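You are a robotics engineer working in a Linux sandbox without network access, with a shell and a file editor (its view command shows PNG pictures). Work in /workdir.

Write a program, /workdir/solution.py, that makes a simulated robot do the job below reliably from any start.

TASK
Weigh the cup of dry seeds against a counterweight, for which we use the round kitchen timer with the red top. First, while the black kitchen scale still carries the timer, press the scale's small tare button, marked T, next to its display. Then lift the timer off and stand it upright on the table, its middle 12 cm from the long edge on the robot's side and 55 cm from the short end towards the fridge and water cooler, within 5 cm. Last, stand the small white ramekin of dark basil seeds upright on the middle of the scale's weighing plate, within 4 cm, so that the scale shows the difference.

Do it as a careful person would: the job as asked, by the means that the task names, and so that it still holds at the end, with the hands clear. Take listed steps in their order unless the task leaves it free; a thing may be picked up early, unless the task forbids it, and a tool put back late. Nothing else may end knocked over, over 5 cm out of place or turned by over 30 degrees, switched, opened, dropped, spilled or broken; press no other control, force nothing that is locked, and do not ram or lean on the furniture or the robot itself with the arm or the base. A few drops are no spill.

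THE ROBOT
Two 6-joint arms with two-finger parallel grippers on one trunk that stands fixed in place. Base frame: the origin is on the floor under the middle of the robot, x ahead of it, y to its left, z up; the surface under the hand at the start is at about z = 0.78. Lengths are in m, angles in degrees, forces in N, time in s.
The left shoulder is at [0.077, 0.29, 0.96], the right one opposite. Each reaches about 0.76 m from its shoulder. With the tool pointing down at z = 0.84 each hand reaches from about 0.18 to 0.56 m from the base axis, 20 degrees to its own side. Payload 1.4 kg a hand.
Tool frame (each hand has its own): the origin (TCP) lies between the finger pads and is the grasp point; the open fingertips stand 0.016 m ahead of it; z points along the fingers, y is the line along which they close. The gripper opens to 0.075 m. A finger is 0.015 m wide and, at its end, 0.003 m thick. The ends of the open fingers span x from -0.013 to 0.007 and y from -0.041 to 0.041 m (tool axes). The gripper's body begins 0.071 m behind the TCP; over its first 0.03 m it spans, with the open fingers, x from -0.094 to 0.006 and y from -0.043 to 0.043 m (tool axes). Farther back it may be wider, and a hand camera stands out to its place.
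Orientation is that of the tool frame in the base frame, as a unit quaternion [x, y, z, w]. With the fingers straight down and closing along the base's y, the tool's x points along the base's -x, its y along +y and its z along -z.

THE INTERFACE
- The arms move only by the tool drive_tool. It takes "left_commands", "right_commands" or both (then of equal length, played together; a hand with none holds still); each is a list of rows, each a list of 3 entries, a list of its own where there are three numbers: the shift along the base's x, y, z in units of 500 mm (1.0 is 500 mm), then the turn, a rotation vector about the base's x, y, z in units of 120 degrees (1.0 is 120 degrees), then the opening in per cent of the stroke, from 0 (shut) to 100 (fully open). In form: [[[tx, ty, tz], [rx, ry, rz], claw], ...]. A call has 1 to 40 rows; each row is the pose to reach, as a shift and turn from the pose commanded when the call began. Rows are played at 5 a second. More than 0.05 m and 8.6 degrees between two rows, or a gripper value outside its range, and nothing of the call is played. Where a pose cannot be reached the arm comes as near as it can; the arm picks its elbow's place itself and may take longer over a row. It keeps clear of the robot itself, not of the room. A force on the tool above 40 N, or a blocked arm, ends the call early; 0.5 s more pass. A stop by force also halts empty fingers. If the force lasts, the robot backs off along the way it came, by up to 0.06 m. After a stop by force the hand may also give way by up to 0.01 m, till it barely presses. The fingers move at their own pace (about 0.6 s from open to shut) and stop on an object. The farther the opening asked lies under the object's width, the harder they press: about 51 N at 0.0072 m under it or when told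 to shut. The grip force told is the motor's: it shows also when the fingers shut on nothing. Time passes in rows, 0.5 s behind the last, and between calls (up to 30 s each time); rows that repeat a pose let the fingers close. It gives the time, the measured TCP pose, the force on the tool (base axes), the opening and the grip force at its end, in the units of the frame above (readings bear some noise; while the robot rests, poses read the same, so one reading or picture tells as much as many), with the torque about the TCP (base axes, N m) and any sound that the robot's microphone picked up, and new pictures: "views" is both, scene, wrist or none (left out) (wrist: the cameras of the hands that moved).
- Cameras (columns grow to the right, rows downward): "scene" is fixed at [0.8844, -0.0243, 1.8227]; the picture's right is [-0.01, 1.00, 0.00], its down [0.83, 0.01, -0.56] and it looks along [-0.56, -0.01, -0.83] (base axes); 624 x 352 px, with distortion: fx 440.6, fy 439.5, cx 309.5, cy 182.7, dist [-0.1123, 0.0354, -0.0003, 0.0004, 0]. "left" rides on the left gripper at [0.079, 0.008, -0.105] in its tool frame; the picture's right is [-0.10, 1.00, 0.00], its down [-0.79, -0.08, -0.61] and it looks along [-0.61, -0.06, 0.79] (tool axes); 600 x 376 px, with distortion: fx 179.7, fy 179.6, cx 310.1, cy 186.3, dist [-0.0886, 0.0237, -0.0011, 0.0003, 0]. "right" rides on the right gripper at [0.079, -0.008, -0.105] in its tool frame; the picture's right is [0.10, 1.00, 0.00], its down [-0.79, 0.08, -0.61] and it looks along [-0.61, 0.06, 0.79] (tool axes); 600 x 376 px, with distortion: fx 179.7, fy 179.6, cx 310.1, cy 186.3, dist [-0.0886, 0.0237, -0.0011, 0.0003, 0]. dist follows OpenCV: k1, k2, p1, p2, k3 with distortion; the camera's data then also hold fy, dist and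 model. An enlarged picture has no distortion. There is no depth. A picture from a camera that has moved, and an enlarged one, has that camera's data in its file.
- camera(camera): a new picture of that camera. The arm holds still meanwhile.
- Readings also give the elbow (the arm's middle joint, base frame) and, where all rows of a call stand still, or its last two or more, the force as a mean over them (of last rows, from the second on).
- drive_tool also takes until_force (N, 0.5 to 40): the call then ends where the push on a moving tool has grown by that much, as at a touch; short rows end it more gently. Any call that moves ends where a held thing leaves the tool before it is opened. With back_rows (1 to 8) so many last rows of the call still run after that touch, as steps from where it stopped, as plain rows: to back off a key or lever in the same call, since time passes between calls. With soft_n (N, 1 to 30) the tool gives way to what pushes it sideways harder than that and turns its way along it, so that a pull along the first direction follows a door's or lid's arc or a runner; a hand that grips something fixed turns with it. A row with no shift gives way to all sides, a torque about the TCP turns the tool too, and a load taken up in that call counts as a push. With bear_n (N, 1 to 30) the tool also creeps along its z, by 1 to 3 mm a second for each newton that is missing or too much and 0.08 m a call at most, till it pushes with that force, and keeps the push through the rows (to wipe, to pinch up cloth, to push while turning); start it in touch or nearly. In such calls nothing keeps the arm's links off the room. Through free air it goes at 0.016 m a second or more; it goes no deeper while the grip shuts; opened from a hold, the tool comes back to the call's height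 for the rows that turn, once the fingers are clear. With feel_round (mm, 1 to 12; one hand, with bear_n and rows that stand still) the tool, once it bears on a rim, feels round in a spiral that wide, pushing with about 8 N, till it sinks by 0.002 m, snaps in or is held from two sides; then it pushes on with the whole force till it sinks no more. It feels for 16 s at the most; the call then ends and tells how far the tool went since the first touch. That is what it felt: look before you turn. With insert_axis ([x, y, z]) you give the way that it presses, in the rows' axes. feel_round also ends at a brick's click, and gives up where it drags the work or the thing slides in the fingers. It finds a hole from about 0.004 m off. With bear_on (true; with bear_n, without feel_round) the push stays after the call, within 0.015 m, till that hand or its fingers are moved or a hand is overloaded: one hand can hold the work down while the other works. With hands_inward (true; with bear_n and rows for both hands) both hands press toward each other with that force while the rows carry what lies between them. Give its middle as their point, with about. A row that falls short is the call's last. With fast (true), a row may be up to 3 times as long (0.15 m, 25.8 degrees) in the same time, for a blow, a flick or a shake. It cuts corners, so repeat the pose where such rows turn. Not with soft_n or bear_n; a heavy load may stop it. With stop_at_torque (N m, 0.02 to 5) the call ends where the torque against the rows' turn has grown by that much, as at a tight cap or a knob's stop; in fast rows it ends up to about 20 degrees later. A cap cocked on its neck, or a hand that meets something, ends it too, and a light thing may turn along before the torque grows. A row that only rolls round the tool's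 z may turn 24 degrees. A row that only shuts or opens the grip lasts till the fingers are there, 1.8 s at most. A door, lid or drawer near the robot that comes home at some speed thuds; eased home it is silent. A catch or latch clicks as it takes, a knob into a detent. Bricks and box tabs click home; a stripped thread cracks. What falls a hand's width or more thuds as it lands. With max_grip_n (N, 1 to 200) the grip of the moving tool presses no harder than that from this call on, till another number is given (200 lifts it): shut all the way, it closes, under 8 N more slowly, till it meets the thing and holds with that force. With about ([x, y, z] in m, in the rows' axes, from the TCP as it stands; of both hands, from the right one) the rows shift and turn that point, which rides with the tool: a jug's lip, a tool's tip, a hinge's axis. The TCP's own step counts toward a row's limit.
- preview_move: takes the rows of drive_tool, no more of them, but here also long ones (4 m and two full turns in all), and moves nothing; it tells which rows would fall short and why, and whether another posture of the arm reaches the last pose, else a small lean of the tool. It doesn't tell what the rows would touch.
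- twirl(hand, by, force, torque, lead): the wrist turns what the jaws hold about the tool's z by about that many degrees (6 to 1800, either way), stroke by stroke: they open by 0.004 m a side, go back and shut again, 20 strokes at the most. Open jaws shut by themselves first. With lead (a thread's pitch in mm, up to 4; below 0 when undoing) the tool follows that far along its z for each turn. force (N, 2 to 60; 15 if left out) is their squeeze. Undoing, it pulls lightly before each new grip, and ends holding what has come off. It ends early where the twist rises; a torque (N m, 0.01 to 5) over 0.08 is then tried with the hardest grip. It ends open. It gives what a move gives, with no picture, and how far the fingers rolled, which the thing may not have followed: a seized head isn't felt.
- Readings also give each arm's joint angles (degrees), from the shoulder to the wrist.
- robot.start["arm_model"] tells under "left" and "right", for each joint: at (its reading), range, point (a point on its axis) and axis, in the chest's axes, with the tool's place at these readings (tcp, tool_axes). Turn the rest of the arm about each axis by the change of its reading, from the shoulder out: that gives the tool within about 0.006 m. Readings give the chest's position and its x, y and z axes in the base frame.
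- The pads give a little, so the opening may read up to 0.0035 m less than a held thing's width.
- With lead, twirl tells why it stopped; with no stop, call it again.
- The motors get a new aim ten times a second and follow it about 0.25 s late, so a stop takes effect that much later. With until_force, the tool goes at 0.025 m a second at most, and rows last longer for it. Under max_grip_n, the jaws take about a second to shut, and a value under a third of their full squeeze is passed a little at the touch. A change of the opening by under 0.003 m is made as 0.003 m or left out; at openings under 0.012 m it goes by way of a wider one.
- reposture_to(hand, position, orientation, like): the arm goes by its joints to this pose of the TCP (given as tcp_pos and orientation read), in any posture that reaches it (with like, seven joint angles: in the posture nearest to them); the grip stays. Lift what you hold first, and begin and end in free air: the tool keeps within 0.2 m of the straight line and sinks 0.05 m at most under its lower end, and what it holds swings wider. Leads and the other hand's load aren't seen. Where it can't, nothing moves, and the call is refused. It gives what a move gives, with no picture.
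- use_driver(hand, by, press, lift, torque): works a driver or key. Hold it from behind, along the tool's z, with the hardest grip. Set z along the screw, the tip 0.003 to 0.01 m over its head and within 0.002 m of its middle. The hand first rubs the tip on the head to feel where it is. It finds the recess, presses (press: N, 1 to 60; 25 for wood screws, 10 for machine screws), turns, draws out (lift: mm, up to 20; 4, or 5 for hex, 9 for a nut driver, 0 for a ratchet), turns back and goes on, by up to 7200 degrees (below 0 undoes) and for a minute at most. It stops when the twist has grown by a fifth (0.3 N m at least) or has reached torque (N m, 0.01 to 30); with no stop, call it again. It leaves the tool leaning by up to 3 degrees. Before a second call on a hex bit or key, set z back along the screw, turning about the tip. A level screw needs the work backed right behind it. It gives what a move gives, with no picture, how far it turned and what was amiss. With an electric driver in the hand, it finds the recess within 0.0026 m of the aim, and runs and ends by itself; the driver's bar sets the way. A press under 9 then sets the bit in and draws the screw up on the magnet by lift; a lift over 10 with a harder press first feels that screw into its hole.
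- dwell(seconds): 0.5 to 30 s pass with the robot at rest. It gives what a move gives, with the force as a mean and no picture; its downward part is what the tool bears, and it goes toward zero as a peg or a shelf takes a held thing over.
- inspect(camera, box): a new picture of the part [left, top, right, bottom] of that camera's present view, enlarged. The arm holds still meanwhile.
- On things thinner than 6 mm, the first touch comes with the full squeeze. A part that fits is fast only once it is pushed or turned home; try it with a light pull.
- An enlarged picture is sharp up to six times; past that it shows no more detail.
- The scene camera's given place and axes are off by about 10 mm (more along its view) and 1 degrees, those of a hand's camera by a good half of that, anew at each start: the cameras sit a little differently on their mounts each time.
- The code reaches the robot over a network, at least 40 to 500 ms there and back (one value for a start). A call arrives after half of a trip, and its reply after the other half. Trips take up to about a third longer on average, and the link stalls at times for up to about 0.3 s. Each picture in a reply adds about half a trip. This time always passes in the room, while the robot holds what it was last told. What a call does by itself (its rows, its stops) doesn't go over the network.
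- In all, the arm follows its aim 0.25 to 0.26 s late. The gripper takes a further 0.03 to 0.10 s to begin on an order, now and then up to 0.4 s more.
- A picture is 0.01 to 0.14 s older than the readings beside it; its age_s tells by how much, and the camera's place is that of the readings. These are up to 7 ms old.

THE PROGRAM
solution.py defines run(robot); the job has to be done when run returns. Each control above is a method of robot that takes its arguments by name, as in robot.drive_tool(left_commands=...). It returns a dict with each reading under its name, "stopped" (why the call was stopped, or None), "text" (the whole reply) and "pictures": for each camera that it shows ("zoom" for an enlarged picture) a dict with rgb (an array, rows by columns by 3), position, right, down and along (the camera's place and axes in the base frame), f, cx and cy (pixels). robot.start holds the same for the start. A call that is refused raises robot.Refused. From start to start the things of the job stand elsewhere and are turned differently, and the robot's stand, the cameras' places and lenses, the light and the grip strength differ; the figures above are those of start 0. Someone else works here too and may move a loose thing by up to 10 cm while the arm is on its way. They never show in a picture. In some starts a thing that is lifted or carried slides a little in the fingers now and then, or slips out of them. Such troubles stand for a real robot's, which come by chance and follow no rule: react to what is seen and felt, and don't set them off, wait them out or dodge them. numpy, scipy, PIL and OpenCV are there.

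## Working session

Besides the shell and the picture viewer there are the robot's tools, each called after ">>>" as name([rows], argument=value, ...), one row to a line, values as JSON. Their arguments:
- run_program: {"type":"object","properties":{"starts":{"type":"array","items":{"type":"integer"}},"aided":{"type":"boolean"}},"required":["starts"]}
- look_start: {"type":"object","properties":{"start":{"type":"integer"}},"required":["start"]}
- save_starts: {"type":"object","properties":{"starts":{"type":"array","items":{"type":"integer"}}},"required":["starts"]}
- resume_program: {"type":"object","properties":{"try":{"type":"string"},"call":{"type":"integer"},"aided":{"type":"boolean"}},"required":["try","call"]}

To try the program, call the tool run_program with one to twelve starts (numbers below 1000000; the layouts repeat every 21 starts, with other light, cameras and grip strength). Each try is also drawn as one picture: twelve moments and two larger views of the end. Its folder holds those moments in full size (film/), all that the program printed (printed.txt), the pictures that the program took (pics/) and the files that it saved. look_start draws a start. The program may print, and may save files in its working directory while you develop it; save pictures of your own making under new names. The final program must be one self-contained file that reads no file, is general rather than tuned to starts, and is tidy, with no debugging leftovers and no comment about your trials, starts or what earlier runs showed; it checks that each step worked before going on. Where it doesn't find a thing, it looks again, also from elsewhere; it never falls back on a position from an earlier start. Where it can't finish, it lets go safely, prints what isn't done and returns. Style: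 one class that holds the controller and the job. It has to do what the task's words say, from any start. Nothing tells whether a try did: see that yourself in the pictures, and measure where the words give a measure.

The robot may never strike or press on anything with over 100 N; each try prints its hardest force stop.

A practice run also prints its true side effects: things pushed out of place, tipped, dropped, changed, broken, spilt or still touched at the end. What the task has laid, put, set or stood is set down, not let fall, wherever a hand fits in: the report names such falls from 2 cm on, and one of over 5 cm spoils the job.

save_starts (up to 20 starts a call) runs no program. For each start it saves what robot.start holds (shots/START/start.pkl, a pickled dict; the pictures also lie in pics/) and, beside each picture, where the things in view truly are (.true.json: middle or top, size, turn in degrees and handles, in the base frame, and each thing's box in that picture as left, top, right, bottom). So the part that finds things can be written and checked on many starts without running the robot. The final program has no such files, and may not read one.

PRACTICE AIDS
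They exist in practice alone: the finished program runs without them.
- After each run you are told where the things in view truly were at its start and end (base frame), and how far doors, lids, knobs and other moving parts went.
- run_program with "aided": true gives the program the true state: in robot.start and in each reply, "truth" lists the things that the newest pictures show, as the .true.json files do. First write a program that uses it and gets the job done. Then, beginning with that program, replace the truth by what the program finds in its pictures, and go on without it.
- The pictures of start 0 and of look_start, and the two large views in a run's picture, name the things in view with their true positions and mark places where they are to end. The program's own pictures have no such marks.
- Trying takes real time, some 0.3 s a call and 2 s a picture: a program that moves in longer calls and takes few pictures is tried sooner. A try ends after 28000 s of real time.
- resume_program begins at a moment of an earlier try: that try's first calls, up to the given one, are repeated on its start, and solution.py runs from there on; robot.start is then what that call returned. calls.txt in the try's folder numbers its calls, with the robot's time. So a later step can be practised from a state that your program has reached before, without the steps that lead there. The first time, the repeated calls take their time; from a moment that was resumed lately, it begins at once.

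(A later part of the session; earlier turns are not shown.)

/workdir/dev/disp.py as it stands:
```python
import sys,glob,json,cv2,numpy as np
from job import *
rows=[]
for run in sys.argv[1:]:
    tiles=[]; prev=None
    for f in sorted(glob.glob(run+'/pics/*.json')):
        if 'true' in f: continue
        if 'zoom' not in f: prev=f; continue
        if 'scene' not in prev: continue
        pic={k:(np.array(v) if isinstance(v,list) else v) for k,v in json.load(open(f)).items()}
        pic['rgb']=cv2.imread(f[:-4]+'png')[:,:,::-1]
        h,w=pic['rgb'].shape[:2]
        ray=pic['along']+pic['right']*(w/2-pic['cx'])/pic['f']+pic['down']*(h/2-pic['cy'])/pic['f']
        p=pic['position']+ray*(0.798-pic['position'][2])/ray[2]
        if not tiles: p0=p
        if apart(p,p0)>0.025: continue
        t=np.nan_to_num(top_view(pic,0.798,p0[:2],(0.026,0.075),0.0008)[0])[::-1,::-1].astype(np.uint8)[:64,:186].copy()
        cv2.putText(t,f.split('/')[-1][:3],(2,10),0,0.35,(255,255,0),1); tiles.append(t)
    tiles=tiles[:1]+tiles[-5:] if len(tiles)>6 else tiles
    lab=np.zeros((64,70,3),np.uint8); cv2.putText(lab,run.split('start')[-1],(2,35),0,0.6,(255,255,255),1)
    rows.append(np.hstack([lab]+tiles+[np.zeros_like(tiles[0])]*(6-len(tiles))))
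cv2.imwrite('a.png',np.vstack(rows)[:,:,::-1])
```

```bash
cd /workdir/dev; python3 disp.py ../runs/022_start* ../runs/023_start*; md5sum ../solution.py
```

```text
dec7ad89886b49fee462f7c65dd7bdb5  ../solution.py
```

View /workdir/dev/a.png

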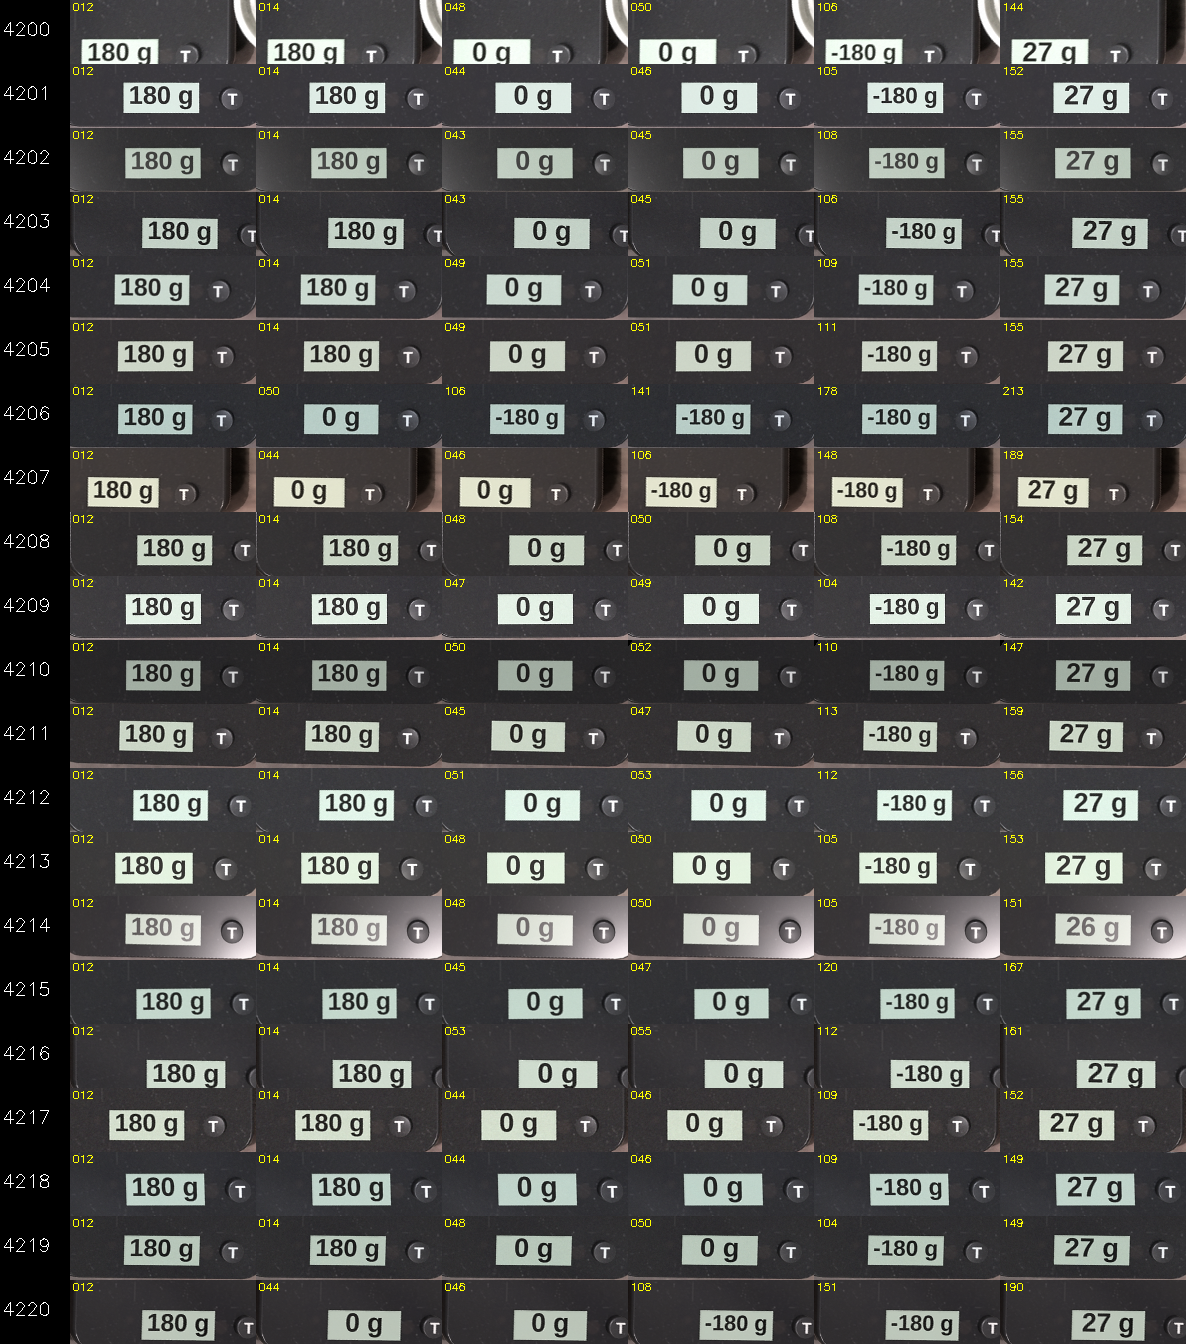

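View /workdir/runs/022_start4206/film.png

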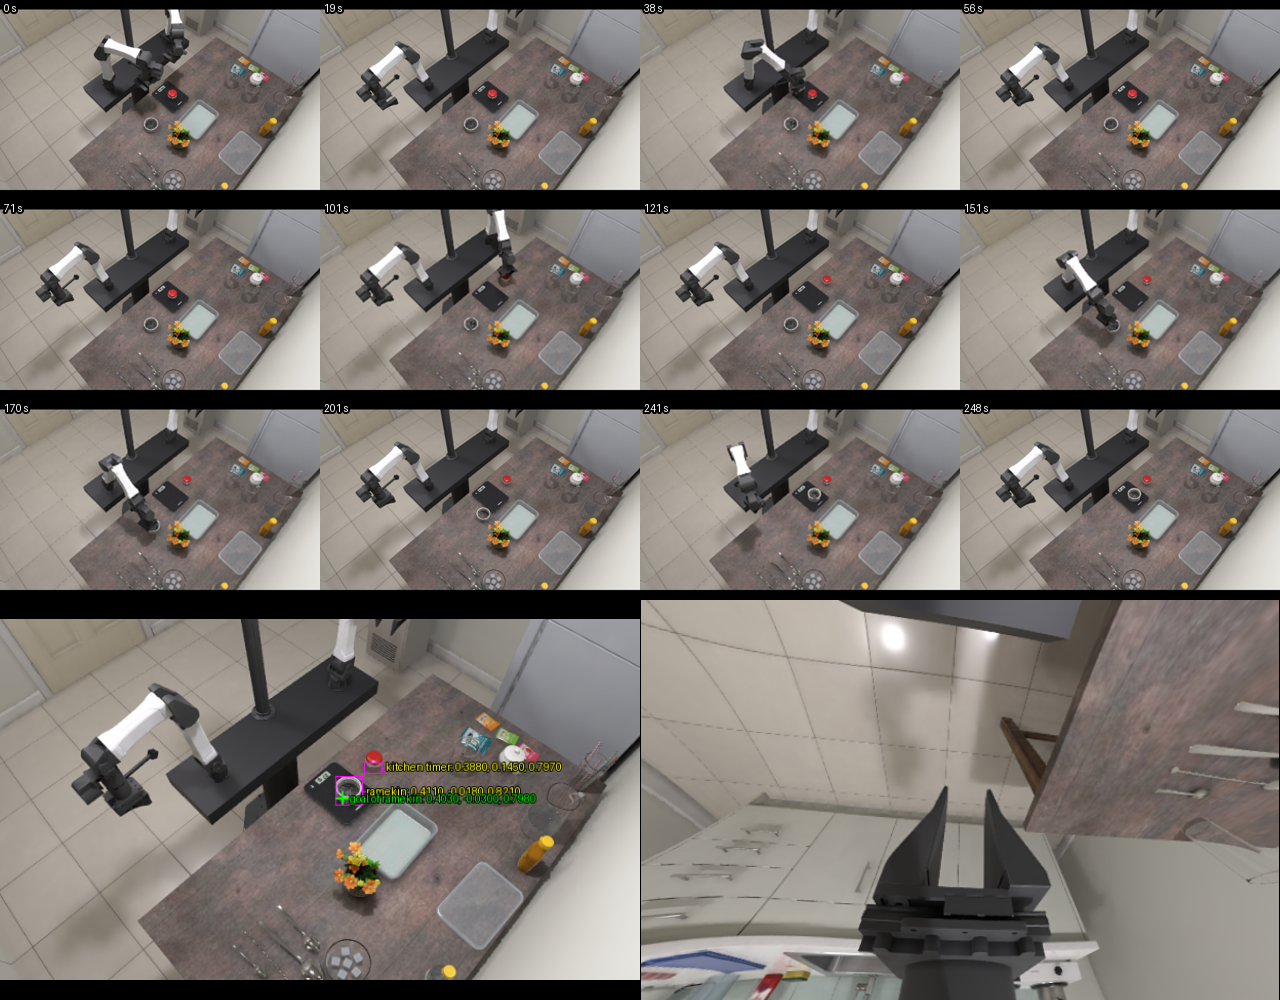

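```bash
cd /workdir; cmp solution.py runs/023_start4220/solution.py && cmp solution.py runs/022_start4200/solution.py && echo "same file as tried"; grep -nE "open\(|truth|imwrite|pickle|start [0-9]" solution.py; grep -c "^class " solution.py; cat runs/02[23]_*/printed.txt | sort | uniq -c
```

```text
same file as tried
2
     21 Done: the scale is tared, the timer stands at its place and the ramekin on the plate.
      4 Looking again: the ramekin has slid in the fingers.
```

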